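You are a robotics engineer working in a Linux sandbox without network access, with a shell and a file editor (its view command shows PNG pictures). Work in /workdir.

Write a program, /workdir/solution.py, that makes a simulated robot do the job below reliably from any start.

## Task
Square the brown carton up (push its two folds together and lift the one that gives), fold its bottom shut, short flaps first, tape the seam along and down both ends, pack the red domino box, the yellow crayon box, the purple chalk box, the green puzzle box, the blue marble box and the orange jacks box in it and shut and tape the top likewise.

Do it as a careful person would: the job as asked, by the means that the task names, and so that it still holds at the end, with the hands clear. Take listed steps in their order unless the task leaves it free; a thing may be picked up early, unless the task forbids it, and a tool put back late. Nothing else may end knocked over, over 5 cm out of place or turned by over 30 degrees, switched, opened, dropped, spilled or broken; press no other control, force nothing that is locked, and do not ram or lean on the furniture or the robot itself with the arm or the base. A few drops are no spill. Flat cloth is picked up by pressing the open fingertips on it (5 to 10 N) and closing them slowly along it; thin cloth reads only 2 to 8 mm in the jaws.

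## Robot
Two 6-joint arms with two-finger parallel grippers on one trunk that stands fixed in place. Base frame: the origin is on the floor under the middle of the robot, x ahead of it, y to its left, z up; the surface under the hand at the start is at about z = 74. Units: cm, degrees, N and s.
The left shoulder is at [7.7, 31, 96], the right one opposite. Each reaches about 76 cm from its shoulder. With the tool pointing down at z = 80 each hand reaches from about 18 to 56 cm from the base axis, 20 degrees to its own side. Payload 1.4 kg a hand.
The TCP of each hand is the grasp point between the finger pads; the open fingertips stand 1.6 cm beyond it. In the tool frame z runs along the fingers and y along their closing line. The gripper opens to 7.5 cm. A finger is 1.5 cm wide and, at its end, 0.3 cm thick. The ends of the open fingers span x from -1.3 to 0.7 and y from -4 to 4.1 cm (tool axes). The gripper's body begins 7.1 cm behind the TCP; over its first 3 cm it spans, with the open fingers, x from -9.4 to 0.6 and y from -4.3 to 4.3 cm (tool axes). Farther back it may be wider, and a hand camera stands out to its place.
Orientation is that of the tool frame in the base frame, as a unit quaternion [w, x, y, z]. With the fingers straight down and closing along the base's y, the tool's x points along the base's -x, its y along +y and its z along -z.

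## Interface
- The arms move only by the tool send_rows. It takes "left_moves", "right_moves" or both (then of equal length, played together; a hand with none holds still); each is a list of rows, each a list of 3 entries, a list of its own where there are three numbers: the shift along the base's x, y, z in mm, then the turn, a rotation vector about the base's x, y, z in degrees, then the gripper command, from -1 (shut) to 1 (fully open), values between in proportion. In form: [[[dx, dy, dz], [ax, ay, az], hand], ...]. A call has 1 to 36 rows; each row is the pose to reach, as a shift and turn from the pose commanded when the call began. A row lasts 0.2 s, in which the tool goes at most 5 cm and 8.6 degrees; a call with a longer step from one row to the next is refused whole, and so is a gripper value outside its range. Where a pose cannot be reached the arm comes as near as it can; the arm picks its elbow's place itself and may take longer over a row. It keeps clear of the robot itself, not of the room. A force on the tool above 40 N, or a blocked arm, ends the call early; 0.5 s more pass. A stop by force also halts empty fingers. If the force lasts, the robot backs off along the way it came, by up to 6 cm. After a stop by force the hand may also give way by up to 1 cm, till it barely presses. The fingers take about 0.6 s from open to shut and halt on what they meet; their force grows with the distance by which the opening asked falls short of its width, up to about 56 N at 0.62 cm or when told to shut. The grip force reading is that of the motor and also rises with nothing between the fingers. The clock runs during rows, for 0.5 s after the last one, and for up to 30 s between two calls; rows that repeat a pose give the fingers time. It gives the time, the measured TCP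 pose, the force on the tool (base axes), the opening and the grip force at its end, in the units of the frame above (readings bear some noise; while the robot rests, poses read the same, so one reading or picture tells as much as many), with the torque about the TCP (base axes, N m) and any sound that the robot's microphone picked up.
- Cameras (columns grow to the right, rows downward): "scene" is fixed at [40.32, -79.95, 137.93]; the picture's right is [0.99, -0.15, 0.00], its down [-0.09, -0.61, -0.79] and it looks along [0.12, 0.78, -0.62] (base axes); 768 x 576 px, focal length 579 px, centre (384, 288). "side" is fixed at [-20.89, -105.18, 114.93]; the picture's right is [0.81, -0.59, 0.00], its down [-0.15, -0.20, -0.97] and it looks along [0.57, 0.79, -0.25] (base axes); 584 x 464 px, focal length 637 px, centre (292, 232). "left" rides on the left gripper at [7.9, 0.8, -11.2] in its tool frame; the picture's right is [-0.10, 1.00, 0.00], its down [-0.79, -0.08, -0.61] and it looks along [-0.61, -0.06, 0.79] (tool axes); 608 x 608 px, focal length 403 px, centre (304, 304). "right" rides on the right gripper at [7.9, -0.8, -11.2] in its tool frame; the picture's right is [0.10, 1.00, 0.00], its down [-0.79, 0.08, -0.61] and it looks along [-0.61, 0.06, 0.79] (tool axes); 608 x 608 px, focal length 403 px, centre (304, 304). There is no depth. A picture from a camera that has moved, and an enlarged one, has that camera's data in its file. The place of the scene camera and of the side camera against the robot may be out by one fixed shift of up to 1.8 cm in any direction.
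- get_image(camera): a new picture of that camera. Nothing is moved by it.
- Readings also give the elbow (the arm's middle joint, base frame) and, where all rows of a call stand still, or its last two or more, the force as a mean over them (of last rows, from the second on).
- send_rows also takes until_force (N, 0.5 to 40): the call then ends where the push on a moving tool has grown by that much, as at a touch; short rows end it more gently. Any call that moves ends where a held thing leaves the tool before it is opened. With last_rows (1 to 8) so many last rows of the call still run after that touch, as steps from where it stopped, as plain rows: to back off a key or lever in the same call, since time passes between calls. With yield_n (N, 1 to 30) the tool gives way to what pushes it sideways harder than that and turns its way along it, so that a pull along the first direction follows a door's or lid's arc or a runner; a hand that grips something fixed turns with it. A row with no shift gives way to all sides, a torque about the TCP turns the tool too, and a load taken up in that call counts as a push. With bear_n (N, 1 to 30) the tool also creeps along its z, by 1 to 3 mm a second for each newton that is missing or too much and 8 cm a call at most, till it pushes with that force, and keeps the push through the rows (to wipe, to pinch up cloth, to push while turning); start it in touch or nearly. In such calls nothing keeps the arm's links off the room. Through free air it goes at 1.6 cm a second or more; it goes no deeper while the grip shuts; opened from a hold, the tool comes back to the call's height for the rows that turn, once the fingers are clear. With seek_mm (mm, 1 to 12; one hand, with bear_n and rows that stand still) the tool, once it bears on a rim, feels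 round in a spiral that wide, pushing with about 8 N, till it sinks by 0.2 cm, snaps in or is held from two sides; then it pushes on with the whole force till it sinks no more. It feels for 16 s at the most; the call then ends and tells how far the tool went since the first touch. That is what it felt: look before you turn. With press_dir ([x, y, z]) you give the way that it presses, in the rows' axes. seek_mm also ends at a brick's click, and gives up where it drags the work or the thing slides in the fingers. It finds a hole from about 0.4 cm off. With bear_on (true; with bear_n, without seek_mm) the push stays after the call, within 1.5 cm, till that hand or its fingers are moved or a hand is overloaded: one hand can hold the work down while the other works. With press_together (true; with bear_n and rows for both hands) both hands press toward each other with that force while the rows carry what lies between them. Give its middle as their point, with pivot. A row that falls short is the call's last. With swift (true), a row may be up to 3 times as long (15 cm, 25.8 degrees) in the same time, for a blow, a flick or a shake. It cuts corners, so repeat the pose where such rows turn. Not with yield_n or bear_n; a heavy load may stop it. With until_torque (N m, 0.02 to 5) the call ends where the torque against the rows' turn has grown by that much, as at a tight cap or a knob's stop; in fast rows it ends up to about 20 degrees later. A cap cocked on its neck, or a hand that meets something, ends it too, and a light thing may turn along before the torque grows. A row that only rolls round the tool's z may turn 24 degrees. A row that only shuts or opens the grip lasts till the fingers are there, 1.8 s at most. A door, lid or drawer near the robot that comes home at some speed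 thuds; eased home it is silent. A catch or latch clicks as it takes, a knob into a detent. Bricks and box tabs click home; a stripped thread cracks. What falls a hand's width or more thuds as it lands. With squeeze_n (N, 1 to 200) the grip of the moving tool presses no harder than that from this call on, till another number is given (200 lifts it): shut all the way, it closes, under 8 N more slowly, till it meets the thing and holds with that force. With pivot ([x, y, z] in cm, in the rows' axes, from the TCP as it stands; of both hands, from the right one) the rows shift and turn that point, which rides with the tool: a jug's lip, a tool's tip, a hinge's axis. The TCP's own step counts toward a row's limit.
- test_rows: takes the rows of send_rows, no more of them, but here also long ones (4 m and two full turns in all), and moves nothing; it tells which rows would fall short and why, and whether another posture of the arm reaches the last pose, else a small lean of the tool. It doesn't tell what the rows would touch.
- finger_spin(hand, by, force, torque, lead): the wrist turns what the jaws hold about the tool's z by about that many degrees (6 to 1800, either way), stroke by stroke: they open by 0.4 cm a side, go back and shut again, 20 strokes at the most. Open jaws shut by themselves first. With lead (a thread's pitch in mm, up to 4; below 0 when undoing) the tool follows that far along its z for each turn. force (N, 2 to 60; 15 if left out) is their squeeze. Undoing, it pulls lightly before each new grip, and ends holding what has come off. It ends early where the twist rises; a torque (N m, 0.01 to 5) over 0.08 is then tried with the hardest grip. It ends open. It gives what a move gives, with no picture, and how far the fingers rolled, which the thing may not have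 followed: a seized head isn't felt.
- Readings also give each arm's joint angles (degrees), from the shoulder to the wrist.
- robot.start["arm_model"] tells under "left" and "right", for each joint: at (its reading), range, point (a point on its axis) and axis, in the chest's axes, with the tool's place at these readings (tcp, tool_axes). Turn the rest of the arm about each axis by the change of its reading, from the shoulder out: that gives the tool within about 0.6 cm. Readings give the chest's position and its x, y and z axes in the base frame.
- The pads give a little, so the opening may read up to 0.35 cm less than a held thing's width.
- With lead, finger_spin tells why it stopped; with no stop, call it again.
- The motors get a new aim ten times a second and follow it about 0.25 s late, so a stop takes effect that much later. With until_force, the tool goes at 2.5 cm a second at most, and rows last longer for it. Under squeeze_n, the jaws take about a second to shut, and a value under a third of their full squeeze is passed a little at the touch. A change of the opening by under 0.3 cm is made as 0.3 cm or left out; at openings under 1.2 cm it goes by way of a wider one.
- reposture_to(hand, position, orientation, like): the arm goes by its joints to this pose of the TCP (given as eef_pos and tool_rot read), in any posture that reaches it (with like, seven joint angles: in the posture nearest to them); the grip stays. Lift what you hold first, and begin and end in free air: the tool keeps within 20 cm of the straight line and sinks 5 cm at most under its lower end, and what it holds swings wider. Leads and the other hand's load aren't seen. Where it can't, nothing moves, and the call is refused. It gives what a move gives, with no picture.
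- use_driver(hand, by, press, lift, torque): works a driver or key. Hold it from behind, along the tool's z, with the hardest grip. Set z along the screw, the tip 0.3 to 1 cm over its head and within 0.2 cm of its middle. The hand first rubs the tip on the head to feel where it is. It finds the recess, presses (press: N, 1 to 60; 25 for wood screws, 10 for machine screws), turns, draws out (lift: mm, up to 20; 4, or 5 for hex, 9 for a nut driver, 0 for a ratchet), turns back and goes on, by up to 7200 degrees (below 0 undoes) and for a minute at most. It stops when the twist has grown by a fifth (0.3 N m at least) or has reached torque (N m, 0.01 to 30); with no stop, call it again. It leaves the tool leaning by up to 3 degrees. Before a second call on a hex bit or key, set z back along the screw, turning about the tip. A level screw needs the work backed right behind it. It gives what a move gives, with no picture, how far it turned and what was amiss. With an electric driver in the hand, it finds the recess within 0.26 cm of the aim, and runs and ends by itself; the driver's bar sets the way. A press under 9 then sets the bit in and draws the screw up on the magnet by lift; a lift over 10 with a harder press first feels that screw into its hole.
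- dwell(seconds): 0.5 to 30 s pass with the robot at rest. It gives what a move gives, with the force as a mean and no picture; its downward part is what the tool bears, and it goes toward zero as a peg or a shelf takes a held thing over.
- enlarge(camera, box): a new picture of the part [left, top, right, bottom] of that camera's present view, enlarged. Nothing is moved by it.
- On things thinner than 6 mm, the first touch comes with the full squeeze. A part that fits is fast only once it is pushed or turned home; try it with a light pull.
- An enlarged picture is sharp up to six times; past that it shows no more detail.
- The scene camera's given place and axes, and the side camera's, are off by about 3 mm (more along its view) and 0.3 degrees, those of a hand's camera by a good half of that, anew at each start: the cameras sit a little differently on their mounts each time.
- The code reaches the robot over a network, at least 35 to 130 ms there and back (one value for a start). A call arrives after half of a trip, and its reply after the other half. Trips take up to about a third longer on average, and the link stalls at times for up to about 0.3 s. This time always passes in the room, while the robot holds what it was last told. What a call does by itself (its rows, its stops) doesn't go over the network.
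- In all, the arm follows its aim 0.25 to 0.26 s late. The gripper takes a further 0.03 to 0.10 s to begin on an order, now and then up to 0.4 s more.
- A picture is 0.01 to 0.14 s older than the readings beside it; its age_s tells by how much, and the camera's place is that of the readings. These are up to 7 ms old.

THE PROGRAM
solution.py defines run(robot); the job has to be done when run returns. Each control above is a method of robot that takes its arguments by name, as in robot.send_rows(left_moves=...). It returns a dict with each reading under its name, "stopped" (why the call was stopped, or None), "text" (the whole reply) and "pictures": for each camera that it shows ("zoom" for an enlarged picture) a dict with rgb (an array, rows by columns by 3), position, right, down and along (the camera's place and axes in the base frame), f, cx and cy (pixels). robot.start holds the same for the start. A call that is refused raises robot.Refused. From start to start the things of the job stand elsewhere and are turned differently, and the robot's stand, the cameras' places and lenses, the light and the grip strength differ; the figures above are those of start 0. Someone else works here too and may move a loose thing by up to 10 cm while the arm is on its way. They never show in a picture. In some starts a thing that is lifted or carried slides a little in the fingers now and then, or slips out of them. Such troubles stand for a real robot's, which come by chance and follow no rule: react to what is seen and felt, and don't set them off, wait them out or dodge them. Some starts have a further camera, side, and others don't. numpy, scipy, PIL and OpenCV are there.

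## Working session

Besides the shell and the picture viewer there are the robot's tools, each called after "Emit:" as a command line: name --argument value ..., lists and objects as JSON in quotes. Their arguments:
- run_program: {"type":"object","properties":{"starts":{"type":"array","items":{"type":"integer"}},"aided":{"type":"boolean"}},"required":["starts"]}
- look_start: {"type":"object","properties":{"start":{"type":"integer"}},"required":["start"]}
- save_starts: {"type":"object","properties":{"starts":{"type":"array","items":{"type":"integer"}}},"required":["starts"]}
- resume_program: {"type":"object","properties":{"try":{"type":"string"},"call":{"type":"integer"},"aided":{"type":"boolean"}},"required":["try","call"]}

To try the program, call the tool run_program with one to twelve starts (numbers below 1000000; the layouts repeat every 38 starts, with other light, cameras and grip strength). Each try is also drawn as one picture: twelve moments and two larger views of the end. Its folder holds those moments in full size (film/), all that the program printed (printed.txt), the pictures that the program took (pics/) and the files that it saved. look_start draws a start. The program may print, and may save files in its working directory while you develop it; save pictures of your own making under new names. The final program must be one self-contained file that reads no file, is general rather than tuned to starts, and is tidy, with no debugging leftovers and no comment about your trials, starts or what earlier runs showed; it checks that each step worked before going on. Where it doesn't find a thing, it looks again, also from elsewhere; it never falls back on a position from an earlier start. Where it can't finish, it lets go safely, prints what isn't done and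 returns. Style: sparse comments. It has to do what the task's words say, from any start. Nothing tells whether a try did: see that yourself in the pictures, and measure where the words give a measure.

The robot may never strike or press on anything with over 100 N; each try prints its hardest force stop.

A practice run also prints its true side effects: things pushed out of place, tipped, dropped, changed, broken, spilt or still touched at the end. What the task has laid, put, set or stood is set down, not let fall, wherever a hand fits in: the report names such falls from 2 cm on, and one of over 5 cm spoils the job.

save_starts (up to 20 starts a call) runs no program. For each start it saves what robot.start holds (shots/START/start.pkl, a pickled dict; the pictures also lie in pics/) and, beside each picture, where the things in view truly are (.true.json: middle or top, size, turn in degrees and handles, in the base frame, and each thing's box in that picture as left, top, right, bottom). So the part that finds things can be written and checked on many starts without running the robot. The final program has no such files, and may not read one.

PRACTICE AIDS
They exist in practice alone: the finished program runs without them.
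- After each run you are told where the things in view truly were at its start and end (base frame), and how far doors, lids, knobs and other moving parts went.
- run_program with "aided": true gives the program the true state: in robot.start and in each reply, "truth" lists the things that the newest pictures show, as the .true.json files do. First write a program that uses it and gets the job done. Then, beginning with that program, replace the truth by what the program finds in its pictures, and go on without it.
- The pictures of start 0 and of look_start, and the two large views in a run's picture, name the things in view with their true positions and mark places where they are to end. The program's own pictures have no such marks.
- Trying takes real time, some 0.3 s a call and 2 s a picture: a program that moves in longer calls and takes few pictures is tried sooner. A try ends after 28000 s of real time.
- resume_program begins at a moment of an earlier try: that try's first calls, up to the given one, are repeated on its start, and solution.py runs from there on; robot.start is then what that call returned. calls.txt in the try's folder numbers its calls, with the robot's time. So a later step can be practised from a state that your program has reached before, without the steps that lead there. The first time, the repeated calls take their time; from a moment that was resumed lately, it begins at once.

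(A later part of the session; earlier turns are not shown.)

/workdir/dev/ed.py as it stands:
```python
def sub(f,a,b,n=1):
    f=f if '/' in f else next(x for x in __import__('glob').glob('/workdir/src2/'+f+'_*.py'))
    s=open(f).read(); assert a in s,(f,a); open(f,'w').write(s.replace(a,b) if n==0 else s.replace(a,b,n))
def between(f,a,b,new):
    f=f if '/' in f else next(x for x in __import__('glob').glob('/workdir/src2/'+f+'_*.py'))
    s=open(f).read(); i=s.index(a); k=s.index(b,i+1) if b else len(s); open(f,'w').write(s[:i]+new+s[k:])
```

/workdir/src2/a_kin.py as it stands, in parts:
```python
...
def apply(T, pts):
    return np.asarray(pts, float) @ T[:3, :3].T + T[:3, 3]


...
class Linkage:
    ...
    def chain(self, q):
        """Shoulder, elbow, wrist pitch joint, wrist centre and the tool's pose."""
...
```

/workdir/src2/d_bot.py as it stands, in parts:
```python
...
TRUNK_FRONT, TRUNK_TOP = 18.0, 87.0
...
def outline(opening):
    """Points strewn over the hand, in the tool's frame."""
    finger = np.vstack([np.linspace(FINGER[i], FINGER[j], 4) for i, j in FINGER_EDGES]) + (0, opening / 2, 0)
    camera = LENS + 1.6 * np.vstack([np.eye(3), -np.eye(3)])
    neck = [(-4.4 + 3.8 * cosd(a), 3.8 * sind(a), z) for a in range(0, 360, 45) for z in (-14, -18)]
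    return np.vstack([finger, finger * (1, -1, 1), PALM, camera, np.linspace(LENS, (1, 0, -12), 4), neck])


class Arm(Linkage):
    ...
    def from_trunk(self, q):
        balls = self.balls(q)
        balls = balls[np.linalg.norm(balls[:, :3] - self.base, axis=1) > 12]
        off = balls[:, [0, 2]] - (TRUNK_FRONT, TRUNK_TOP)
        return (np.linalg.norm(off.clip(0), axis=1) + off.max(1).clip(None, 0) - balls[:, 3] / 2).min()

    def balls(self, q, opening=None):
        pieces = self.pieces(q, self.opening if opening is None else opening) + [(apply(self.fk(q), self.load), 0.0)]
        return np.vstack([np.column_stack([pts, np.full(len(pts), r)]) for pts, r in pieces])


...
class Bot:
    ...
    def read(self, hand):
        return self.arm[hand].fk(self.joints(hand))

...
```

```bash
cd /workdir && cat exp/dev2.py exp/f3.py exp/ff.py; cat mk.sh s.sh; cat dev/ed.py
```

```text
# ---- development helpers
import json, pickle, time, os, traceback
np.set_printoptions(precision=2, suppress=True, linewidth=200)
_LOG = open('log.txt', 'a'); _TR = open('trace.txt', 'a'); _JL = open('joints.pk', 'ab'); DRY = False; _J = [None]; _N = [0]; _T = {}; _T0 = time.time()
def log(*a):
    print(*a, file=_LOG, flush=True)
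def origin(skip=()):
    skip=(*skip,'creep')
    fs = [f for f in traceback.extract_stack() if f.filename.endswith('solution.py') and not f.name.startswith(('_', '<', 'origin')) and f.name not in skip]
    return '>'.join(f'{f.name}:{f.lineno}' for f in fs[-2:])
class Counter:
    def __init__(self, robot, n=0):
        self._r, self.n, self.start, self.Refused = robot, n, robot.start, robot.Refused
    def __getattr__(self, name):
        f = getattr(self._r, name)
        def g(**k):
            self.n += 1; r = f(**k)
            if not DRY and name in ('send_rows', 'dwell') and _J[0]:
                b = _J[0].bot; old, b.last = b.last, r
                pickle.dump((self.n, name, k, {h: (a.nominal.ik(a.sent)[0], b.joints(h), a.way.copy(), a.trim.copy(), a.push.copy(), a.weight, r[h+"_contact_force"], r["stopped"]) for h, a in b.arm.items()}), _JL); _JL.flush(); b.last = old
            if r.get('truth') and r.get('pictures'): _T.update({t['name']: dict(t, n=self.n) for t in r['truth']})
            return r
        return g
class _P(pickle.Pickler):
    def persistent_id(self, o):
        if isinstance(o, type) and globals().get(o.__name__) is o and o.__module__ == Bot.__module__: return o.__name__
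        if isinstance(o, Counter): return 'robot'
class _U(pickle.Unpickler):
    def persistent_load(self, k): return self.robot if k == 'robot' else globals()[k]
def checkpoint(j, name):
    if DRY: log('#', name); return
    with open(name + '.ck', 'wb') as f: _P(f).dump((j.bot.robot.n, _N[0], j))
    log(f'CHECKPOINT {name} call {j.bot.robot.n} t {j.bot.last["clock"]} real {time.time()-_T0:.0f}')
def begin(robot, ck=None):
    rob = Counter(robot)
    if ck is None: _J[0] = Job(rob)
    else:
        u = _U(open('/workdir/runs/' + ck + '.ck', 'rb')); u.robot = rob; rob.n, _N[0], _J[0] = u.load()
        for a in _J[0].bot.arm.values(): a.__dict__.setdefault('lag', np.array([-STICTION, STICTION]))
    return _J[0]
def fresh(): return {k: t for k, t in _T.items() if t['n'] >= _J[0].bot.robot.n - 3}
def flaps(T): return {''.join(w[0] for w in k.split()[2:]): t['now'] for k, t in T.items() if k.startswith('brown carton') and 'now' in t}
def cshort(T=None):
    T = fresh() if T is None else T; f = flaps(T); c = T.get('brown carton'); w = f.get('lw', f.get('rw', 180 - f['bw'] if 'bw' in f else None))
    return (f"{c['centre']} yaw {c['yaw']} tilt {c['tilt']}" if c else '-') + f' wall {w} ' + ' '.join(f'{k}={v:.0f}' for k, v in sorted(f.items()) if k.endswith('f') and abs(v) > 2)
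def keep(v, tag):
    _N[0] += 1; name = f's{_N[0]:03d}_{tag}_{v.camera}'; cv2.imwrite(name + '.png', v.raw[..., ::-1]); j = _J[0]
    with open(name + '.pk', 'wb') as f: _P(f).dump(dict(T=v.T, f=v.f, c=v.centre, free=np.packbits(v.free > .5), gains=j.bot.gains.get(v.camera), things={k: t for k, t in j.things.items()}, truth=fresh(), camera=v.camera))
_view = Bot.view
def _viewed(self, camera, around=None, radius=0.0, picture=None):
    picture = picture or self.picture(camera, around, radius); v = _view(self, camera, picture=picture); v.raw = picture['rgb']
    if not DRY: keep(v, origin(('view', 'glance', 'sweep', 'snap')).split('>')[-1].split(':')[0])
    return v
Bot.view = _viewed
def snap(tag='', cam='side', around=None, r=24):
    j = _J[0]; b = j.bot
    if DRY: return
    if cam == 'side' and not hasattr(b, 'side'):
        try: b.side = b.robot.get_image(camera='side')['pictures']['side']
        except Exception: b.side = None
    if cam == 'side' and b.side is None: cam = 'scene'
    around = j.where('carton')[:3, 3] + 11 * Z if around is None else np.asarray(around, float)
    if cam == 'side':
        old, b.scene = b.scene, b.side; whole = View(b.side, camera_pose(b.side)); b.scene = old
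        H, W = whole.free.shape; s = whole.f * r / np.linalg.norm(around - whole.T[:3, 3]); uv = whole.project(around)
        p = b.robot.enlarge(camera='side', box=[int(c) for c in (max(0, uv[0] - s * 4 / 3), max(0, uv[1] - s), min(W, uv[0] + s * 4 / 3), min(H, uv[1] + s))])['pictures']['zoom']
    else: p = b.picture(cam, around, r)
    _N[0] += 1; cv2.imwrite(f's{_N[0]:03d}_{tag}_snap.png', p['rgb'][..., ::-1]); log('  TRUE', tag, cshort())
def brief(tag, hands=HANDS):
    b = _J[0].bot; log(f"  {tag} " + ' | '.join(f"{h[0]} {b.tip(h).round(1)} e{b.miss(h).round(1)} w{b.width(h)}" for h in hands))
def show(T): return f'({T[0,3]:.1f},{T[1,3]:.1f},{yaw_of(T):.0f})'
_send = Bot.send
def _sent(self, rows, opening=None, **o):
    why = _send(self, rows, opening, **o)
    if not DRY:
        print(self.robot.n, origin(('play', 'move', 'press')), *[f"{h[0]} {self.tip(h).round(1)} e{self.miss(h).round(1)} r{gap(self.read(h), self.goal(h))[1]:.0f} w{self.width(h)}" + (f" p{self.arm[h].push.round(0)}" if np.any(self.arm[h].push) else '') for h in HANDS if h in rows or np.any(self.arm[h].push)], *[l for l in self.last['text'].splitlines() if l.startswith('heard')], file=_TR, flush=True)
    if why: log('  !! STOP', origin(('play', 'move', 'press', 'settle', 'travel')), why[:130])
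    return why
Bot.send = _sent
_play = Bot.play
def _played(self, poses, push=None, **o):
    for h, path in poses.items():
        ms = [self.arm[h].ik(T) for T in path]; i = int(np.argmin([m[1] for m in ms]))
        if ms[i][1] < -1: log('  !! REACH', origin(('play', 'move', 'press', 'settle')), h, path[i][:3, 3], ms[i][0].round(0), round(ms[i][1], 1))
    return _play(self, poses, push, **o)
Bot.play = _played
_see = Lookout.see_carton
def _seen(self, shapes=None, guess=None, *a, **k):
    g = self.where('carton') if guess is None else guess; views = _see(self, shapes, guess, *a, **k); sh, T = self.things['carton']
    if not DRY:
        s = Sighting(views, sh, T, (.2,)); log(f'  see {origin(("see_carton",))} {show(g)}->{show(T)} r{sh.roll} w{sh.wall} n{s.count} sh{s.share:.2f} sc{s.score:.2f} v{len(views)} |', cshort())
    return views
Lookout.see_carton = _seen
_adjust = adjust
def adjust(bot, fits, T):
    U, m = _adjust(bot, fits, T); log('  cal', ''.join(v.camera[0] for v, _ in fits), m.round(0).astype(int), show(U), bot.arm['left'].offset.round(1), bot.arm['right'].offset.round(1)); return U, m
def true_of(name):
    return next((t for k, t in _T.items() if k.startswith(name if name != 'gun' else 'red tape gun') and (name == 'gun' or k.endswith('box'))), None)
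def report(j):
    out = []
    for k, (s, T) in j.things.items():
        t = true_of(k) if k in TOYS or k == 'gun' else None
        if t and k == 'gun': T = T @ pose((-4.0, -.8, 0))
        out.append(f'{k}{show(T)}' + (f'e{(T[:2,3]-t["centre"][:2]).round(1)}{wrap(yaw_of(T)-t["yaw"],180):.0f}' if t else ''))
    log('  ', ' '.join(out))
_Failure_init = Failure.__init__
def _failing(self, *a):
    _Failure_init(self, *a); log('  !! FAIL', origin(('expect', 'play', 'move', 'press', 'settle')), str(a[0])[:100] if a else '')
Failure.__init__ = _failing
_run = run
def run(robot):
    try: main(robot)
    except Exception as e:
        log('ABORT', repr(e)[:200], [(f.name, f.lineno) for f in traceback.extract_tb(e.__traceback__)][1:])
        if not DRY and 'carton' in _J[0].things: snap('abort', r=30)
def watch(fn, every=1, split=0, r=24):
    """after each move made by the function fn: log the truth and keep a picture"""
    old = Bot.move; k = [0]
    def move(self, *a, **o):
        hands = [h for h in HANDS if h in o]; line = sys._getframe(1).f_lineno
        if sys._getframe(1).f_code.co_name != fn: return old(self, *a, **o)
        parts = [o]
        if split and all(isinstance(o[h], list) for h in hands): parts = [{**o, **{h: o[h][i] for h in hands}} for i in range(len(o[hands[0]]))]
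        elif split and not any(isinstance(o[h], list) for h in hands) and any(np.any(self.arm[h].push) for h in hands):
            n = max(1, int(max(gap(self.goal(h), o[h])[0] for h in hands) / split)); parts = [{**o, **{h: blend(self.goal(h), o[h], (i + 1) / n) for h in hands}} for i in range(n)]
        for p in parts:
            old(self, *a, **p)
            if not DRY and any(np.any(self.arm[h].push) for h in HANDS):
                k[0] += 1
                if k[0] % every == 0: snap(f'{fn}{line}', r=r); brief('    ')
    Bot.move = move
import sys
def watch2(fn, r=26, parts=3):
    """after each move made by fn (lists of waypoints in a few parts): log the truth and keep a picture"""
    old = Bot.move
    def move(self, *a, **o):
        if sys._getframe(1).f_code.co_name != fn or DRY: return old(self, *a, **o)
        hands = [h for h in HANDS if h in o]; n = max(len(o[h]) if isinstance(o[h], list) else 1 for h in hands)
        for ix in np.array_split(np.arange(n), min(parts, n)):
            old(self, *a, **{**o, **{h: [o[h][i] for i in ix] for h in hands if isinstance(o[h], list)}})
            snap(f'{fn}{sys._getframe(1).f_lineno}', r=r); brief('    ', hands)
    Bot.move = move

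_tape_seen = Gunner.tape_seen
def _tseen(self, B, view):
    r = [6, 22] if DRY else _tape_seen(self, B, view); log('  tape', np.round(r, 1), 'rips', self.bot.heard.count('rip'), 'snap' in self.bot.heard); return r
Gunner.tape_seen = _tseen
_held = Gunner.see_gun_held
def _hseen(self):
    if DRY: return
    a = self.bot.arm['right']; g = a.grip; _held(self); G = self.bot.read('right') @ inv(a.grip); t = true_of('gun')
    log('  held', difference(g, a.grip).round(1), 'mid', apply(G, (-4, -.8, 2.9)).round(1), 'tilt %.0f' % np.degrees(np.arccos(G[2, 2])), t and (t['centre'], t['tilt']))
Gunner.see_gun_held = _hseen
def toys(j, n):
    t = true_of(n)
    if t: log('  TOY', n, apply(inv(j.where('carton')), t['centre']).round(1), round(wrap(t['yaw'] - yaw_of(j.where('carton')), 180)), t['tilt'])
def upgrade(j):
    j.bot.table=j.table
    if hasattr(j,'spot'): j.__dict__.setdefault('landing', j.spot + (0, 0.8 * (j.spot[0] - 43)))
    sh=j.things['carton'][0]; sh.__dict__.setdefault('limp', sh.roll<=0 and sh.roll>-180 and max(sh.flaps)<45)
    return j
_up=upgrade
def upgrade(j):
    _up(j); sh,T=j.things.get('gun',(None,None))
    if sh is not None: j.things['gun']=next((s for s in FALLEN_GUNS if s.roll==getattr(sh,'roll',0)),GUN),T
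    return j
def resync(j, n):
    """for a resume from a call between checkpoints"""
    b=j.bot; b.last=b.robot.start; b.robot.n=n
    for h,a in b.arm.items(): a.sent,a.goal,a.push,a.trim,a.opening,a.adrift,a.turning=b.reported(h),b.read(h),0*Z,np.zeros(6),b.width(h),True,b.joints(h)
def go_on(j,frm,to):
    steps=dict(zip(NAMES,j.steps()))
    for name in NAMES[NAMES.index(frm)+1:NAMES.index(to)+1]:
        j.persist(steps[name][1])
        if name in ('survey','room','end'): report(j)
        if name in TOYS: toys(j,name)
        checkpoint(j,name)
    if to=='end': j.leave(); log('DONE')
NAMES=['cal','survey','room','square','stand','half','turned','taped','upright',*TOYS,'half2','turned2','taped2','end']
_srch=Lookout.search
def _search(self,name,*a,**k):
    _srch(self,name,*a,**k); t=true_of(name); log('  found',name,getattr(self.things[name][0],'roll',''),show(self.where(name)),t and (t['centre'],t['yaw'],t['tilt']))
Lookout.search=_search
_persist=Job.persist
def _persisting(self,step,*a):
    def loud(f):
        def g(*a):
            try: return f(*a)
            except Failure: raise
            except Exception as e:
                log('  !! FAIL CRASH',repr(e)[:150],[(f.name,f.lineno) for f in traceback.extract_tb(e.__traceback__)][-4:]); raise
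        return g
    self.recover=loud(lambda:Job.recover(self))
    try: return _persist(self,loud(step),*a)
    finally: del self.recover
Job.persist=_persisting
_resume=Bot.resume
def _resumed(self,why,rows):
    m={h:self.miss(h).round(1) for h in HANDS}; ok=_resume(self,why,rows)
    if 'blocked' in why: log('  !! RESUME',ok,origin(('play','move','press','settle','travel','send')),why[:30],m,{h:self.miss(h).round(1) for h in HANDS})
    return ok
Bot.resume=_resumed
_si=Job.see_inside
def _see_inside(self,name):
    s=_si(self,name); t=true_of(name); m=apply(s.T,s.shape.size[2]/2*Z)
    log('  inside',name,s.shape.size,s.count,'sh%.2f sc%.2f'%(s.share,s.score),s.fair,apply(inv(self.where('carton')),m),'tilt %.0f'%np.degrees(np.arccos(s.T[2,2])),t and ((m-t['centre']).round(1),round(wrap(yaw_of(s.T)-t['yaw'],180)),t['tilt'],self.bot.robot.n-t['n'])); return s
Job.see_inside=_see_inside
_li=Job.look_inside
def _look_inside(self):
    old=self.inside; r=_li(self); log('  more',r,{k[0]:round(float(v-old[k]),1) for k,v in self.inside.items() if abs(v-old[k])>1}); return r
Job.look_inside=_look_inside
NAMES=['cal','survey','room','square','stand','half','turned','taped','upright',*TOYS,'half2','turned2','taped2','end']
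def main(robot):
    j=begin(robot,FROM); FROM and upgrade(j); steps=dict(zip(NAMES,j.steps())); name=FROM and FROM.split('/')[1]
    if FROM: j.held={h:(*t,None,5.5)[:4] for h,t in j.held.items()}; sh=j.things['carton'][0]; j.things['carton']=(UPRIGHT if sh.roll==90 and name in ('upright','back',*TOYS) else sh),j.where('carton'); sh.__dict__.setdefault('flaps',(0,0,0))
    for name in NAMES[NAMES.index({'back':'orange'}.get(name,name))+1 if FROM else 0:NAMES.index(TO)+1]:
        j.persist(steps[name][1])
        if name in ('survey','room','end'): report(j)
        if name in TOYS: toys(j,name)
        if name=='room': log('  spot',j.spot)
        checkpoint(j,name)
    if TO=='end': j.leave(); log('DONE')
def main(robot):
    j=upgrade(begin(robot,'136_start80/orange')); resync(j,1203); b=j.bot
    j.things['carton']=j.upper(0,65,0),placed(44,-12.8,-89); j.flap_states=FLAP_STATES[2:8]
    old=Bot.move; oj=Bot.jaws
    def move(self,*a,**o):
        old(self,*a,**o)
        if sys._getframe(1).f_code.co_name=='turn_in': snap('m',cam='scene',around=(48,-13,84),r=14); brief('    ')
    Bot.move=move
    try: j.fold_far_flap(0)
    except Failure: pass
    snap('end',cam='scene')
#!/bin/bash
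# usage: mk.sh exp/file.py  -> solution.py = src2/*.py + dev2 + file
cd /workdir; cat src2/*.py exp/dev2.py "$@" > solution.py; python3 -m py_compile solution.py && echo built
#!/bin/bash
# summary of runs: s.sh 083 084 ...
cd /workdir; for n in "${@:-$(ls runs | tail -1 | cut -c1-3)}"; do for d in runs/${n}_*; do echo "== $d: $(grep CHECKPOINT $d/log.txt | tail -1)"; awk '/CHECKPOINT/{c=$2; next} /!! (FAIL|REACH)|ABORT|DONE|TOY|  tape /{print "  [" c "]" substr($0,1,175)}' $d/log.txt | grep -v "${EX:-zzzz}"; done; done
def sub(f,a,b,n=1):
    f=f if '/' in f else next(x for x in __import__('glob').glob('/workdir/src2/'+f+'_*.py'))
    s=open(f).read(); assert a in s,(f,a); open(f,'w').write(s.replace(a,b) if n==0 else s.replace(a,b,n))
def between(f,a,b,new):
    f=f if '/' in f else next(x for x in __import__('glob').glob('/workdir/src2/'+f+'_*.py'))
    s=open(f).read(); i=s.index(a); k=s.index(b,i+1) if b else len(s); open(f,'w').write(s[:i]+new+s[k:])
```

```bash
cd /workdir && grep -n "from_trunk" src2/*.py && cat src2/e_cal.py && sed -n 1,215p src2/g_hand.py
```

```text
src2/d_bot.py:74:    def from_trunk(self, q):
src2/d_bot.py:290:        gaps = [distance(balls, other.balls(other.ik(other.goal)[0])) - 4.5, arm.from_trunk(q)]
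src2/g_hand.py:53:        return ease if pts[:, 0].min() > TRUNK_FRONT + 5 else min(ease, arm.from_trunk(arm.ik(T)[0]) - 0.7)
src2/g_hand.py:194:                trunk = min(arm.from_trunk(arm.ik(T)[0]) for T in poses)
src2/g_hand.py:331:                if np.abs(np.diff(qs, axis=0)).max() < 60 and min(map(arm.from_trunk, qs)) > 1:
src2/i_job.py:225:            margins = [arm.margin(T @ G) + 8, arm.margin(frames[-1] @ G) - 4, 4 * arm.from_trunk(q),
src2/i_job.py:226:                       4 * arm.from_trunk(arm.ik(T @ G)[0])]


# ---------------------------------------------------------------- calibration

FLAT = carton(0, wall=2)
ARM_DOUBT = vec(0.6, 0.6, 0.6, 2.5, 2.5, 2.5, 0.9, 0.9, 0.9, 0.15, 0.15, 0.15, 0.2, 0.2, 0.2)
SCENE_DOUBT = vec(1.0, 1.0, 1.0, 0.3, 0.3, 0.3)


def difference(A, B):
    D = inv(A) @ B
    return np.concatenate([D[:3, 3], to_rotvec(D[:3, :3])])


def resect(view, shape, T, swing):
    """Fits the view's camera to a thing at T. Returns the fit's covariance, or None if the thing isn't there."""
    sight = T[:3, 3] - view.T[:3, 3]
    steps = int(max(4.5, np.radians(swing) * np.linalg.norm(sight)) / 0.75)
    grid = 0.75 * np.arange(-steps, steps + 1)
    shifts = (grid[:, None, None] * view.T[:3, 0] + grid[:, None] * view.T[:3, 1]).reshape(-1, 3)
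    rolls = np.arange(-(swing // 2), swing // 2 + 1) * 2.0
    scores = np.array([view.agreement(shape, turned(T, rot(sight, r), T[:3, 3]), shifts, 0.8)[0] for r in rolls])
    i, k = np.unravel_index(scores.argmax(), scores.shape)
    R = from_rotvec(np.degrees(np.cross(unit(sight), unit(sight + shifts[k])))) @ rot(sight, rolls[i])
    start, x = pose(view.T[:3, 3], R.T @ view.T[:3, :3]), np.zeros(6)
    scale = np.linalg.norm(sight) / view.f
    for reach in (1.2, 0.8, 0.5, 0.3, 0.2, 0.15):
        view.T = nudged(start, x)
        p, at, normal, count = view.edges(shape, T, reach)

        def misses(x):
            return ((view.project(apply(T, p), nudged(start, x)) - at) * normal).sum(1) * scale

        x, H = robust_fit(misses, x, reach / 2.5, vec(5, 5, 5, 30, 30, 30))
    view.T = nudged(start, x)
    good = (np.abs(misses(x)) < 0.1).sum()
    return 0.15 ** 2 * np.linalg.inv(H) if good > max(45, 0.5 * count) else None


def viewpoints(bot, hand, target, count):
    """Poses from which the hand sees the target, with joint angles as unlike as can be."""
    arm, random, found = bot.arm[hand], np.random.default_rng(0), []
    for tried in range(7500):
        farther = max(0, tried - 1500) / 300 * unit((arm.base - target) * (1, 1, 0))
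        eye = target + farther + random.uniform((-28, -28, 24), (14, 28, 44))
        T = watching(target, eye, random.normal(size=3))
        q, margin = arm.ik(T)
        if margin > 10 and abs(q[4] - 90) < 60 and arm.balls(q)[:, 2].min() > TABLE + 12 and T[0, 3] < 58:
            if arm.chain(q)[3][0] > 20 and bot.room(hand, q) > (6 if tried < 1500 else 3.5):
                found.append(q)
        if len(found) >= (90 if tried < 1500 else 30):
            break
    if len(found) < count:
        raise Failure(f"the {hand} hand cannot get a look at the carton")
    found = np.array(found)
    chosen = [found[found[:, 5].argmin()]]
    while len(chosen) < count:
        apart = np.linalg.norm((found[:, None] - chosen) * (1.5, 1, 1, 1, 1, 0.6), axis=2).min(1)
        chosen.append(found[apart.argmax()])
    return [arm.fk(q) for q in sorted(chosen, key=lambda q: q[5])]


def adjust(bot, fits, T):
    """Finds the errors of arms and cameras from views fitted to a thing at T; gives its pose and the views' misfits."""
    slack = {True: vec(0.1, 0.1, 0.1, 0.16, 0.16, 0.16), False: vec(0.05, 0.05, 0.05, 0.02, 0.02, 0.02)}
    weights = [np.linalg.inv(np.linalg.cholesky(cov + np.diag(slack[v.camera in HANDS] ** 2))) for v, cov in fits]
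    doubt = np.concatenate([(5, 5, 10), SCENE_DOUBT, ARM_DOUBT, ARM_DOUBT])

    def misfits(x):
        bot.scene_error = x[3:9]
        for arm, part in zip(bot.arm.values(), x[9:].reshape(2, -1)):
            arm.offset, arm.shift, arm.mount = np.split(part, (6, 9))
        moved = T @ inv(slid(T, x))
        return np.array([w @ difference(v.T, moved @ bot.lens(v)) for (v, _), w in zip(fits, weights)])

    x = least_squares(lambda x: np.concatenate([misfits(x).ravel(), x / doubt]), 0 * doubt, x_scale=doubt,
                      loss="soft_l1", f_scale=2.0, max_nfev=25).x
    return slid(T, x), np.linalg.norm(misfits(x), axis=1)


# ---------------------------------------------------------------- handling

POSTURES = np.array([aim(leaning(rot(Z, way) @ X, lean), rot(Z, spin) @ X) for lean in (0, 15, 30, 45, 60)
                     for way in range(0, 360 if lean else 1, 30) for spin in range(5, 365, 30)])
TOY_SQUEEZE, TOY_WEIGHT, GUN_WEIGHT = 18, 1.2, 4.5


def both(function, *args, **options):
    return {h: function(h, *args, **options) for h in HANDS}


def each(value):
    return {h: value for h in HANDS}


def backed(T, by=1.0):
    """The pose from which a grip is approached."""
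    return shifted(T, by * (4.5 * Z - 3.5 * T[:3, 2]))


def toy_grip(size, flip, lean, along, depth):
    """The tool's pose in a toy's frame; the fingers lean away from the camera's side, and reach depth below its top."""
    R = rot(Z, flip) @ aim(leaning(X, lean), -X)
    corner = vec(0.7 if lean > 0 else -1.3, 0, 1.6)
    p = reaching((along, 0, 0), R, vec(-0.3, 0, 1.2))[:3, 3] * (1, 1, 0)
    return pose(p + Z * (max(size[2] - depth, 0.4) - (R @ corner)[2]), R)


class Handler(Lookout):
    """Takes things, puts them down and slides the carton."""

    def clearance(self, pts, but=()):
        """How far the points keep from the things."""
        near = [(s, T) for name, (s, T) in self.things.items()
                if name not in but and np.linalg.norm(pts - T[:3, 3], axis=1).min() < (12 if name in TOYS else 40)]
        return min([s.clearance(apply(inv(T), pts)).min() for s, T in near], default=9.0)

    def in_the_way(self, shape, T):
        """Whether a thing at this pose lies where the carton needs room."""
        return any(zone.outside(apply(T, shape.rows[:, 0])).min() < 0 for zone in self.zones)

    def ease(self, hand, T, opening, but=()):
        """How well the hand can come to this grip: at least 0 if it can, and 1 with room to spare."""
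        arm, stations = self.bot.arm[hand], [T, backed(T, 0.4), backed(T)]
        reach = arm.margin(T, stations[2]) - 2
        if reach < 0:
            return reach - 9
        pts = np.vstack([apply(U, outline(opening)) for U in stations[:2]])
        body = pts[np.tile(outline(opening)[:, 2] < -3, 2)]
        ease = min(1.0, reach / 8, self.clearance(pts, but) - 0.25, body[:, 2].min() - TABLE - 1.5)
        return ease if pts[:, 0].min() > TRUNK_FRONT + 5 else min(ease, arm.from_trunk(arm.ik(T)[0]) - 0.7)

    def take(self, hand, name, plan, squeeze, width, weight):
        """Grips a thing and lifts it a little. plan() gives the grip in its frame, the opening, and the grip's skew."""
        bot, arm = self.bot, self.bot.arm[hand]
        for _ in range(4):
            grip, opening, skew = plan()
            shape, T = self.things[name]
            bot.jaws(**{hand: opening}, rows=2)
            bot.make_way(hand, T @ skew @ grip)
            bot.travel(hand, backed(T @ skew @ grip))
            bot.settle(hand, tries=1)
            views = [bot.view(hand)]
            seen = locate(views, shape, T, 1.5, 10)
            # far out, the hand's height is not known well
            seen = max(seen, Sighting(views, shape, seen.T, move=floated, doubt=(3, 3, 30, 0.4)),
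                       key=lambda s: s.share + 0.08 * (s is seen))
            if not seen.sure:
                self.find(name)
                continue
            self.things[name] = shape, placed(*seen.T[:2, 3], yaw_of(seen.T))
            if gap(self.where(name), T)[0] > 1.2 or gap(seen.T, T)[1] > 8:
                continue
            goal = seen.T @ skew @ grip
            bot.move(**{hand: backed(goal, 0.5)})
            bot.settle(hand, within=0.15)
            bot.move(**{hand: goal}, step=1.0)
            bot.settle(hand, within=0.3, tries=2 * int(bot.miss(hand)[2] < 1.5))
            if np.linalg.norm(bot.miss(hand)) < 0.9:
                bot.jaws(**{hand: 0}, squeeze=squeeze, rows=7)
                if abs(bot.width(hand) - width + 0.1) < 0.5:
                    slid_by = inv(skew) @ inv(seen.T) @ bot.read(hand)
                    arm.carry(shape, shifted(grip, (slid_by[:3, 3] - grip[:3, 3]) * (1, 0, 1)), weight)
                    self.held[hand] = name, *self.things.pop(name), opening
                    bot.move(**{hand: shifted(goal, 3.5 * Z)}, step=1.2)
                    return
                bot.jaws(**{hand: opening})
            bot.move(**{hand: backed(goal)})
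            self.find(name)
        raise Missed(f"the {name} cannot be gripped")

    def release(self, hand, T, opening):
        """Lowers what the hand holds till it rests at T, and opens."""
        bot, arm = self.bot, self.bot.arm[hand]
        goal = T @ arm.grip
        bot.move(**{hand: shifted(goal, 1.5 * Z)}, step=1.5)
        bot.settle(hand, tries=2 * int(bot.miss(hand)[2] < 1.0))
        bot.move(**{hand: goal}, step=0.5)
        arm.weight = 0.0
        bot.press(**{hand: -1.0 * Z}, rows=3)
        bot.press(**{hand: 0 * Z}, rows=1)
        bot.jaws(**{hand: opening}, rows=4)
        name, shape, _, _ = self.held.pop(hand)
        self.things[name] = shape, T
        arm.carry()
        arm.trim = np.zeros(6)

    def as_planned(self, name, grip, opening, skew=np.eye(4)):
        """A plan for taking a thing that holds as long as the thing stays as it is now."""
        shape, T = self.things[name]

        def plan():
            if self.things[name][0] is not shape or (np.array(gap(self.where(name), T)) > (2.5, 10)).any():
                raise Moved(f"the {name} has moved")
            return grip, opening, skew

        return plan

    def put(self, hand, T, opening, away=None):
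        bot, arm = self.bot, self.bot.arm[hand]
        goal = T @ arm.grip
        bot.make_way(hand, goal)
        bot.travel(hand, shifted(goal, 4.5 * Z), step=2.5)
        self.release(hand, T, opening)
        bot.move(**{hand: backed(goal) if away is None else shifted(goal, away)}, step=1.5)

    def find(self, name):
        if name == "gun":
            self.search(name, [GUN, *FALLEN_GUNS], HANDS[::-1])
            return
        before = self.where(name)
        self.search(name, toy_sides(name), HANDS if before[1, 3] > 0 else HANDS[::-1])
        shape, T = self.things[name]
        self.things[name] = shape, slid(T, (0, 0, 180 * (T[:3, 0] @ before[:3, 0] < 0)))

    def find_fallen(self, name):
        self.find(name)

    def let_go(self):
        """Eases off, sets down what the hands hold, and looks for what has slipped out of them."""
        bot, fallen = self.bot, []
        for hand, arm in bot.arm.items():
            if hand in self.held:
                bot.jaws(**{hand: 0})
                if bot.width(hand) < 1.0:
                    name, shape, _, _ = self.held.pop(hand)
                    T = bot.read(hand) @ inv(arm.grip)
                    self.things[name] = shape, placed(T[0, 3], T[1, 3], yaw_of(T))
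                    fallen.append(name)
            if hand not in self.held:
                arm.carry()
                bot.jaws(**{hand: max(bot.width(hand), 3.0 * (bot.width(hand) > 0.1))})
            arm.goal, arm.trim = bot.read(hand), np.zeros(6)
            with suppress(Failure):
                bot.press(**{hand: 0 * Z})
        for hand in HANDS:
            bot.back_off(hand)
        for name in fallen:
            self.find_fallen(name)
        for hand, (_, _, T, opening) in list(self.held.items()):
            self.put(hand, T, opening)

    def toy_grips(self, hand, name):
        """Ways to grip the toy, the best first: their merit, the grip, the opening and the skew."""
        (shape, T), found = self.things[name], []
        size, arm = shape.size, self.bot.arm[hand]
        for twist, tilt in ((0, 0), (12, 0), (-12, 0), (0, 9), (0, -9), (12, 9), (-12, 9), (12, -9), (-12, -9)):
            skew = pose(Z * 3 * sind(abs(tilt)), rot(Z, twist) @ rot(X, tilt))
            for flip, lean, along, depth in product((0, 180), (-15, 0, 15, 30, 42, 52), (0, -1, 1), (2.6, 1.6)):
                grip = toy_grip(size, flip, lean, along * (size[0] / 2 - 2.2), depth)
                if arm.margin(T @ skew @ grip) < 2:
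                    continue
                for spare in (2.2, 1.3)[:1 + (twist == 0)]:
                    opening = min(7.5, size[1] + spare + abs(twist) / 20)
                    ease = self.ease(hand, T @ skew @ grip, opening, [name])
                    cost = abs(twist) / 30 + abs(tilt) / 20 + abs(lean) / 150 + abs(along) / 5 - 0.15 * (depth + spare)
                    if ease > -0.4:
                        found.append((min(ease, 0.7) * (1 if ease > 0 else 5) - cost, grip, opening, skew))
            if len(found) > 30 and max(f[0] for f in found) > 1:
                break
        return sorted(found, key=lambda f: -f[0])

    def poking(self, hand, points, but):
        """The hand's poses, all turned alike, with a shut fingertip on each of the points; or None."""
        arm = self.bot.arm[hand]
        away = unit((np.mean(points, 0) - arm.base) * (1, 1, 0))
        for least, lean, spin in product((5, 0.5), (20, 32, 42, 50, 56, 62), (0, 80, -80, 40, -40)):
            R = aim(leaning(away, lean), rot(Z, spin) @ -away)
            poses = [reaching(p, R, vec(0.7 * cosd(spin), 0, 1.6)) for p in points]
            body = np.vstack([apply(T, outline(0.0)[outline(0.0)[:, 2] < -3]) for T in poses])
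            if arm.margin(*poses, shifted(poses[0], 2.5 * Z)) > least:
                trunk = min(arm.from_trunk(arm.ik(T)[0]) for T in poses)
                if body[:, 2].min() > TABLE + 2 and self.clearance(body, but) > 0.8 and trunk > 1:
                    return poses
        return None

    def drag(self, paths, force):
        """Presses the fingertips down on something, and draws it along by their friction."""
        bot = self.bot
        bot.move(**{h: shifted(path[0], 1.3 * Z) for h, path in paths.items()})
        bot.settle(*paths, tries=1)
        bot.move(**{h: path[0] for h, path in paths.items()}, push={h: -force * Z for h in paths}, rows=4)
        bot.move(**{h: path[1:] + path[-1:] for h, path in paths.items()}, step=0.9)
        lags = {h: -bot.miss(h) * (1, 1, 0) for h in paths}
        bot.move(**{h: shifted(path[-1], lags[h]) for h, path in paths.items()}, rows=3)
        bot.move(**{h: path[-1] for h, path in paths.items()}, rows=2)
        bot.move(**{h: shifted(path[-1], 4.5 * Z) for h, path in paths.items()}, push={h: 0 * Z for h in paths}, rows=5)

    def draw_near(self, name):
        """Drags a thing closer that lies beyond a grip, or a toy over onto its face if it stands on a narrow side."""
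        bot, (shape, T) = self.bot, self.things[name]
        hand = min(HANDS, key=lambda h: np.linalg.norm(bot.arm[h].base - T[:3, 3]))
        home = unit((bot.arm[hand].base - T[:3, 3]) * (1, 1, 0))
```

```bash
cd /workdir && python3 - <<'E'
exec(open('/workdir/dev/ed.py').read())
between('d','    def from_trunk(self, q):','    def balls(self','''    def from_body(self, q):
        """How far the arm keeps from the trunk, and the hand from its own upper arm."""
        balls, (shoulder, elbow, _, _, T) = self.balls(q), self.chain(q)
        balls = balls[np.linalg.norm(balls[:, :3] - self.base, axis=1) > 12]
        off = balls[:, [0, 2]] - (TRUNK_FRONT, TRUNK_TOP)
        trunk = np.linalg.norm(off.clip(0), axis=1) + off.max(1).clip(None, 0) - balls[:, 3] / 2
        folded = np.linalg.norm(apply(T, outline(self.opening))[:, None] - np.linspace(shoulder, elbow, 9), axis=2)
        return min(trunk.min(), 2 * folded.min() - 11)

''')
for f in 'dgi': sub(f,'from_trunk','from_body',0)
sub('g','trunk = min(arm.from_body','free = min(arm.from_body'); sub('g','> 0.8 and trunk > 1','> 0.8 and free > 1')
E
grep -n "from_body" src2/*.py; grep -n "trunk" src2/*.py; awk '/CHECKPOINT stand/{f=1} f' runs/143_start96/log.txt | cut -c1-210 | head -50
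```

```text
src2/d_bot.py:74:    def from_body(self, q):
src2/d_bot.py:293:        gaps = [distance(balls, other.balls(other.ik(other.goal)[0])) - 4.5, arm.from_body(q)]
src2/g_hand.py:53:        return ease if pts[:, 0].min() > TRUNK_FRONT + 5 else min(ease, arm.from_body(arm.ik(T)[0]) - 0.7)
src2/g_hand.py:194:                free = min(arm.from_body(arm.ik(T)[0]) for T in poses)
src2/g_hand.py:331:                if np.abs(np.diff(qs, axis=0)).max() < 60 and min(map(arm.from_body, qs)) > 1:
src2/i_job.py:225:            margins = [arm.margin(T @ G) + 8, arm.margin(frames[-1] @ G) - 4, 4 * arm.from_body(q),
src2/i_job.py:226:                       4 * arm.from_body(arm.ik(T @ G)[0])]
src2/d_bot.py:75:        """How far the arm keeps from the trunk, and the hand from its own upper arm."""
src2/d_bot.py:79:        trunk = np.linalg.norm(off.clip(0), axis=1) + off.max(1).clip(None, 0) - balls[:, 3] / 2
src2/d_bot.py:81:        return min(trunk.min(), 2 * folded.min() - 11)
src2/d_bot.py:130:        """Whether this command takes the arm close to the trunk or to the other arm."""
CHECKPOINT stand call 253 t 408.6 real 310
  see true_up:2168>see_shear:2152 (43.4,-12.7,-90)->(43.4,-12.7,-90) r-90 w90 n361 sh0.86 sc0.54 v1 | [36.4, -12.1, 86.1] yaw -90.0 tilt 90 wall 88.2 
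  see fold_and_tape:2461>fold_short_flaps:2256 (43.4,-12.7,-90)->(43.2,-9.5,-87) r-90 w90 n805 sh0.44 sc0.16 v3 | [36.1, -9.8, 86.1] yaw -85.0 tilt 90 wall 85.8 lbf=31 rbf=3
  see true_up:2168>see_shear:2152 (43.2,-9.5,-87)->(43.2,-9.5,-87) r-90 w90 n869 sh0.44 sc0.17 v3 | [36.1, -9.8, 86.1] yaw -85.0 tilt 90 wall 85.8 lbf=31 rbf=3
  see true_up:2168>see_shear:2152 (43.3,-9.4,-84)->(43.3,-10.0,-86) r-90 w90 n883 sh0.55 sc0.26 v3 | [36.3, -9.9, 86.1] yaw -85.0 tilt 90 wall 86.3 lbf=31
  see true_up:2168>see_shear:2152 (43.4,-9.7,-85)->(43.5,-10.3,-86) r-90 w90 n883 sh0.58 sc0.30 v3 | [36.4, -10.2, 86.1] yaw -85.0 tilt 90 wall 86.5 lbf=31
  see true_up:2168>see_shear:2152 (43.5,-10.0,-85)->(44.1,-11.1,-85) r-90 w90 n903 sh0.58 sc0.33 v3 | [37.1, -11.2, 86.1] yaw -85.0 tilt 90 wall 87.6 lbf=31
  see fold_short_flaps:2249>spread_long_flaps:2243 (44.3,-10.9,-85)->(44.6,-11.2,-78) r-90 w90 n853 sh0.33 sc-0.03 v3 | [37.5, -11.3, 86.1] yaw -73.0 tilt 90 wall 79.9 fbf=-3 lbf=31
  !! FAIL push_short_flaps:2273>approach:1544 the carton has moved
  see g:2898>recover:2645 (44.2,-9.5,-73)->(44.8,-11.4,-76) r-90 w90 n828 sh0.39 sc0.10 v3 | [37.5, -11.3, 86.1] yaw -73.0 tilt 90 wall 79.9 fbf=-3 lbf=31
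  see true_up:2168>see_shear:2152 (44.9,-11.3,-75)->(45.0,-11.6,-74) r-90 w90 n816 sh0.37 sc0.10 v3 | [37.5, -11.3, 86.1] yaw -73.0 tilt 90 wall 79.9 fbf=-3 lbf=31
  see true_up:2168>see_shear:2152 (44.6,-10.5,-73)->(45.6,-11.9,-76) r-90 w90 n839 sh0.46 sc0.17 v3 | [38.3, -12.1, 86.1] yaw -75.0 tilt 90 wall 82.4 lbf=31
  see true_up:2168>see_shear:2152 (45.3,-11.1,-75)->(45.9,-11.8,-77) r-90 w90 n852 sh0.46 sc0.18 v3 | [38.5, -12.2, 86.1] yaw -75.0 tilt 90 wall 83.4 lbf=31
  see true_up:2168>see_shear:2152 (45.6,-11.2,-76)->(46.0,-11.9,-77) r-90 w90 n859 sh0.49 sc0.20 v3 | [38.7, -12.3, 86.1] yaw -76.0 tilt 90 wall 83.7 lbf=31
  see true_up:2168>see_shear:2152 (45.8,-11.4,-76)->(46.1,-11.5,-79) r-90 w90 n858 sh0.40 sc0.18 v3 | [38.9, -12.1, 86.1] yaw -77.0 tilt 90 wall 83.7 lbf=31
  !! FAIL fold_and_tape:2454>true_up:2174 the carton does not stay square
  see g:2898>recover:2645 (46.0,-11.2,-77)->(46.6,-12.2,-78) r-90 w90 n833 sh0.42 sc0.18 v3 | [39.2, -12.4, 86.1] yaw -77.0 tilt 90 wall 83.7 lbf=31
  see true_up:2168>see_shear:2152 (46.6,-12.2,-78)->(46.5,-11.8,-78) r-90 w90 n832 sh0.41 sc0.15 v3 | [39.2, -12.4, 86.1] yaw -77.0 tilt 90 wall 83.7 lbf=31
  see true_up:2168>see_shear:2152 (46.2,-11.5,-77)->(46.3,-10.6,-77) r-90 w90 n836 sh0.46 sc0.13 v3 | [39.4, -12.4, 86.1] yaw -77.0 tilt 90 wall 83.6 lbf=31
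  see true_up:2168>see_shear:2152 (46.4,-11.5,-77)->(46.4,-10.6,-77) r-90 w90 n830 sh0.42 sc0.12 v3 | [39.5, -12.3, 86.1] yaw -77.0 tilt 90 wall 83.4 lbf=31
  see true_up:2168>see_shear:2152 (46.6,-11.5,-77)->(46.8,-11.6,-80) r-90 w90 n848 sh0.40 sc0.13 v3 | [39.7, -12.3, 86.1] yaw -78.0 tilt 90 wall 83.7 lbf=31
  see true_up:2168>see_shear:2152 (46.7,-11.6,-78)->(47.3,-12.0,-81) r-90 w90 n848 sh0.42 sc0.20 v3 | [40.4, -12.7, 86.1] yaw -80.0 tilt 90 wall 85.6 lbf=31
  !! FAIL fold_and_tape:2454>true_up:2174 the carton does not stay square
  see g:2898>recover:2645 (47.4,-11.9,-80)->(47.5,-12.4,-82) r-90 w90 n788 sh0.42 sc0.22 v3 | [40.5, -12.9, 86.1] yaw -80.0 tilt 90 wall 85.7 lbf=31
  see true_up:2168>see_shear:2152 (47.6,-12.4,-82)->(47.6,-12.4,-82) r-90 w90 n848 sh0.44 sc0.25 v3 | [40.5, -12.9, 86.1] yaw -80.0 tilt 90 wall 85.7 lbf=31
  see true_up:2168>see_shear:2152 (47.5,-12.4,-80)->(48.1,-12.9,-81) r-90 w90 n843 sh0.40 sc0.28 v3 | [41.1, -13.4, 86.1] yaw -81.0 tilt 90 wall 86.2 lbf=31
  see true_up:2168>see_shear:2152 (48.1,-12.6,-81)->(49.0,-13.3,-83) r-90 w90 n944 sh0.50 sc0.32 v3 | [41.8, -14.0, 86.1] yaw -82.0 tilt 90 wall 87.3 lbf=31
  see true_up:2168>see_shear:2152 (48.9,-13.3,-82)->(49.1,-13.3,-82) r-90 w90 n853 sh0.55 sc0.27 v3 | [42.0, -14.4, 86.1] yaw -82.0 tilt 90 wall 87.2 lbf=31
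  see true_up:2168>see_shear:2152 (49.1,-13.7,-82)->(49.5,-14.3,-83) r-90 w90 n853 sh0.54 sc0.38 v3 | [42.4, -14.9, 86.1] yaw -82.0 tilt 90 wall 87.7 lbf=31
  !! FAIL fold_and_tape:2454>true_up:2174 the carton does not stay square
  see g:2898>recover:2645 (49.5,-14.2,-82)->(50.0,-15.1,-83) r-90 w90 n773 sh0.61 sc0.43 v3 | [43.0, -15.7, 86.1] yaw -83.0 tilt 90 wall 88.6 lbf=31
  see true_up:2168>see_shear:2152 (50.0,-15.2,-83)->(50.0,-15.1,-83) r-90 w90 n842 sh0.60 sc0.48 v3 | [43.0, -15.7, 86.1] yaw -83.0 tilt 90 wall 88.6 lbf=31
  see true_up:2168>see_shear:2152 (50.1,-15.1,-83)->(50.6,-15.8,-84) r-90 w90 n848 sh0.64 sc0.47 v3 | [43.5, -16.4, 86.1] yaw -83.0 tilt 90 wall 89.1 lbf=31
  see true_up:2168>see_shear:2152 (43.0,-13.0,-90)->(43.5,-12.9,-91) r-90 w90 n359 sh0.82 sc0.41 v1 | [36.4, -12.8, 86.1] yaw -90.0 tilt 90 wall 90.7 lbf=12
  see fold_and_tape:2461>fold_short_flaps:2252 (43.5,-12.9,-91)->(43.4,-4.1,-85) r-90 w90 n547 sh0.34 sc0.13 v3 | [36.4, -3.3, 86.1] yaw -86.0 tilt 90 wall 83.8 lbf=34 rbf=3
  !! FAIL fold_and_tape:2461>fold_short_flaps:2255 a short flap is still up
  see g:2898>recover:2645 (43.4,-4.1,-85)->(43.7,-4.3,-88) r-90 w90 n818 sh0.40 sc0.19 v3 | [36.4, -3.3, 86.1] yaw -86.0 tilt 90 wall 83.8 lbf=34 rbf=3
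  see slide:1665>clamp:1643 (43.0,-13.0,-90)->(43.0,-13.6,-87) r-90 w90 n852 sh0.38 sc0.15 v3 | [36.2, -12.4, 86.1] yaw -87.0 tilt 90 wall 83.5 lbf=34 rbf=3
  see fold_and_tape:2461>fold_short_flaps:2252 (43.0,-13.6,-87)->(43.4,-3.9,-81) r-90 w90 n519 sh0.38 sc0.15 v3 | [36.4, -4.1, 86.1] yaw -82.0 tilt 90 wall 84.5 lbf=34 rbf=3
  !! FAIL fold_and_tape:2461>fold_short_flaps:2255 a short flap is still up
  see g:2898>recover:2645 (43.4,-3.9,-81)->(43.7,-4.4,-82) r-90 w90 n790 sh0.43 sc0.20 v3 | [36.4, -4.1, 86.1] yaw -82.0 tilt 90 wall 84.5 lbf=34 rbf=3
  see true_up:2168>see_shear:2152 (43.9,-4.1,-83)->(43.7,-3.7,-84) r-90 w90 n847 sh0.48 sc0.16 v3 | [36.4, -4.1, 86.1] yaw -82.0 tilt 90 wall 84.5 lbf=34 rbf=3
  see true_up:2168>see_shear:2152 (43.6,-3.7,-82)->(43.6,-3.5,-84) r-90 w90 n839 sh0.45 sc0.15 v3 | [36.4, -3.7, 86.1] yaw -82.0 tilt 90 wall 84.2 lbf=34
  see true_up:2168>see_shear:2152 (43.6,-3.4,-82)->(43.6,-3.4,-85) r-90 w90 n839 sh0.42 sc0.16 v3 | [36.5, -3.6, 86.1] yaw -82.0 tilt 90 wall 84.6 lbf=34
  see true_up:2168>see_shear:2152 (43.6,-3.2,-82)->(43.8,-3.7,-82) r-90 w90 n836 sh0.46 sc0.16 v3 | [36.5, -3.6, 86.1] yaw -82.0 tilt 90 wall 84.3 lbf=34
  see true_up:2168>see_shear:2152 (43.7,-3.2,-82)->(44.0,-3.4,-85) r-90 w90 n835 sh0.41 sc0.18 v3 | [36.6, -3.6, 86.1] yaw -82.0 tilt 90 wall 84.5 lbf=34
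  !! FAIL fold_and_tape:2454>true_up:2174 the carton does not stay square
  see g:2898>recover:2645 (43.8,-3.2,-82)->(41.8,1.9,-82) r-90 w125 n658 sh0.48 sc0.13 v3 | [36.7, -3.4, 86.1] yaw -82.0 tilt 90 wall 84.4 lbf=34
  see true_up:2168>see_shear:2152 (41.8,1.9,-82)->(43.6,-2.1,-82) r-90 w90 n810 sh0.39 sc0.06 v3 | [36.7, -3.4, 86.1] yaw -82.0 tilt 90 wall 84.4 lbf=34
  see true_up:2168>see_shear:2152 (43.8,-2.6,-81)->(43.8,-3.0,-82) r-90 w90 n835 sh0.39 sc0.16 v3 | [36.6, -3.1, 86.1] yaw -82.0 tilt 90 wall 84.6 lbf=34
```

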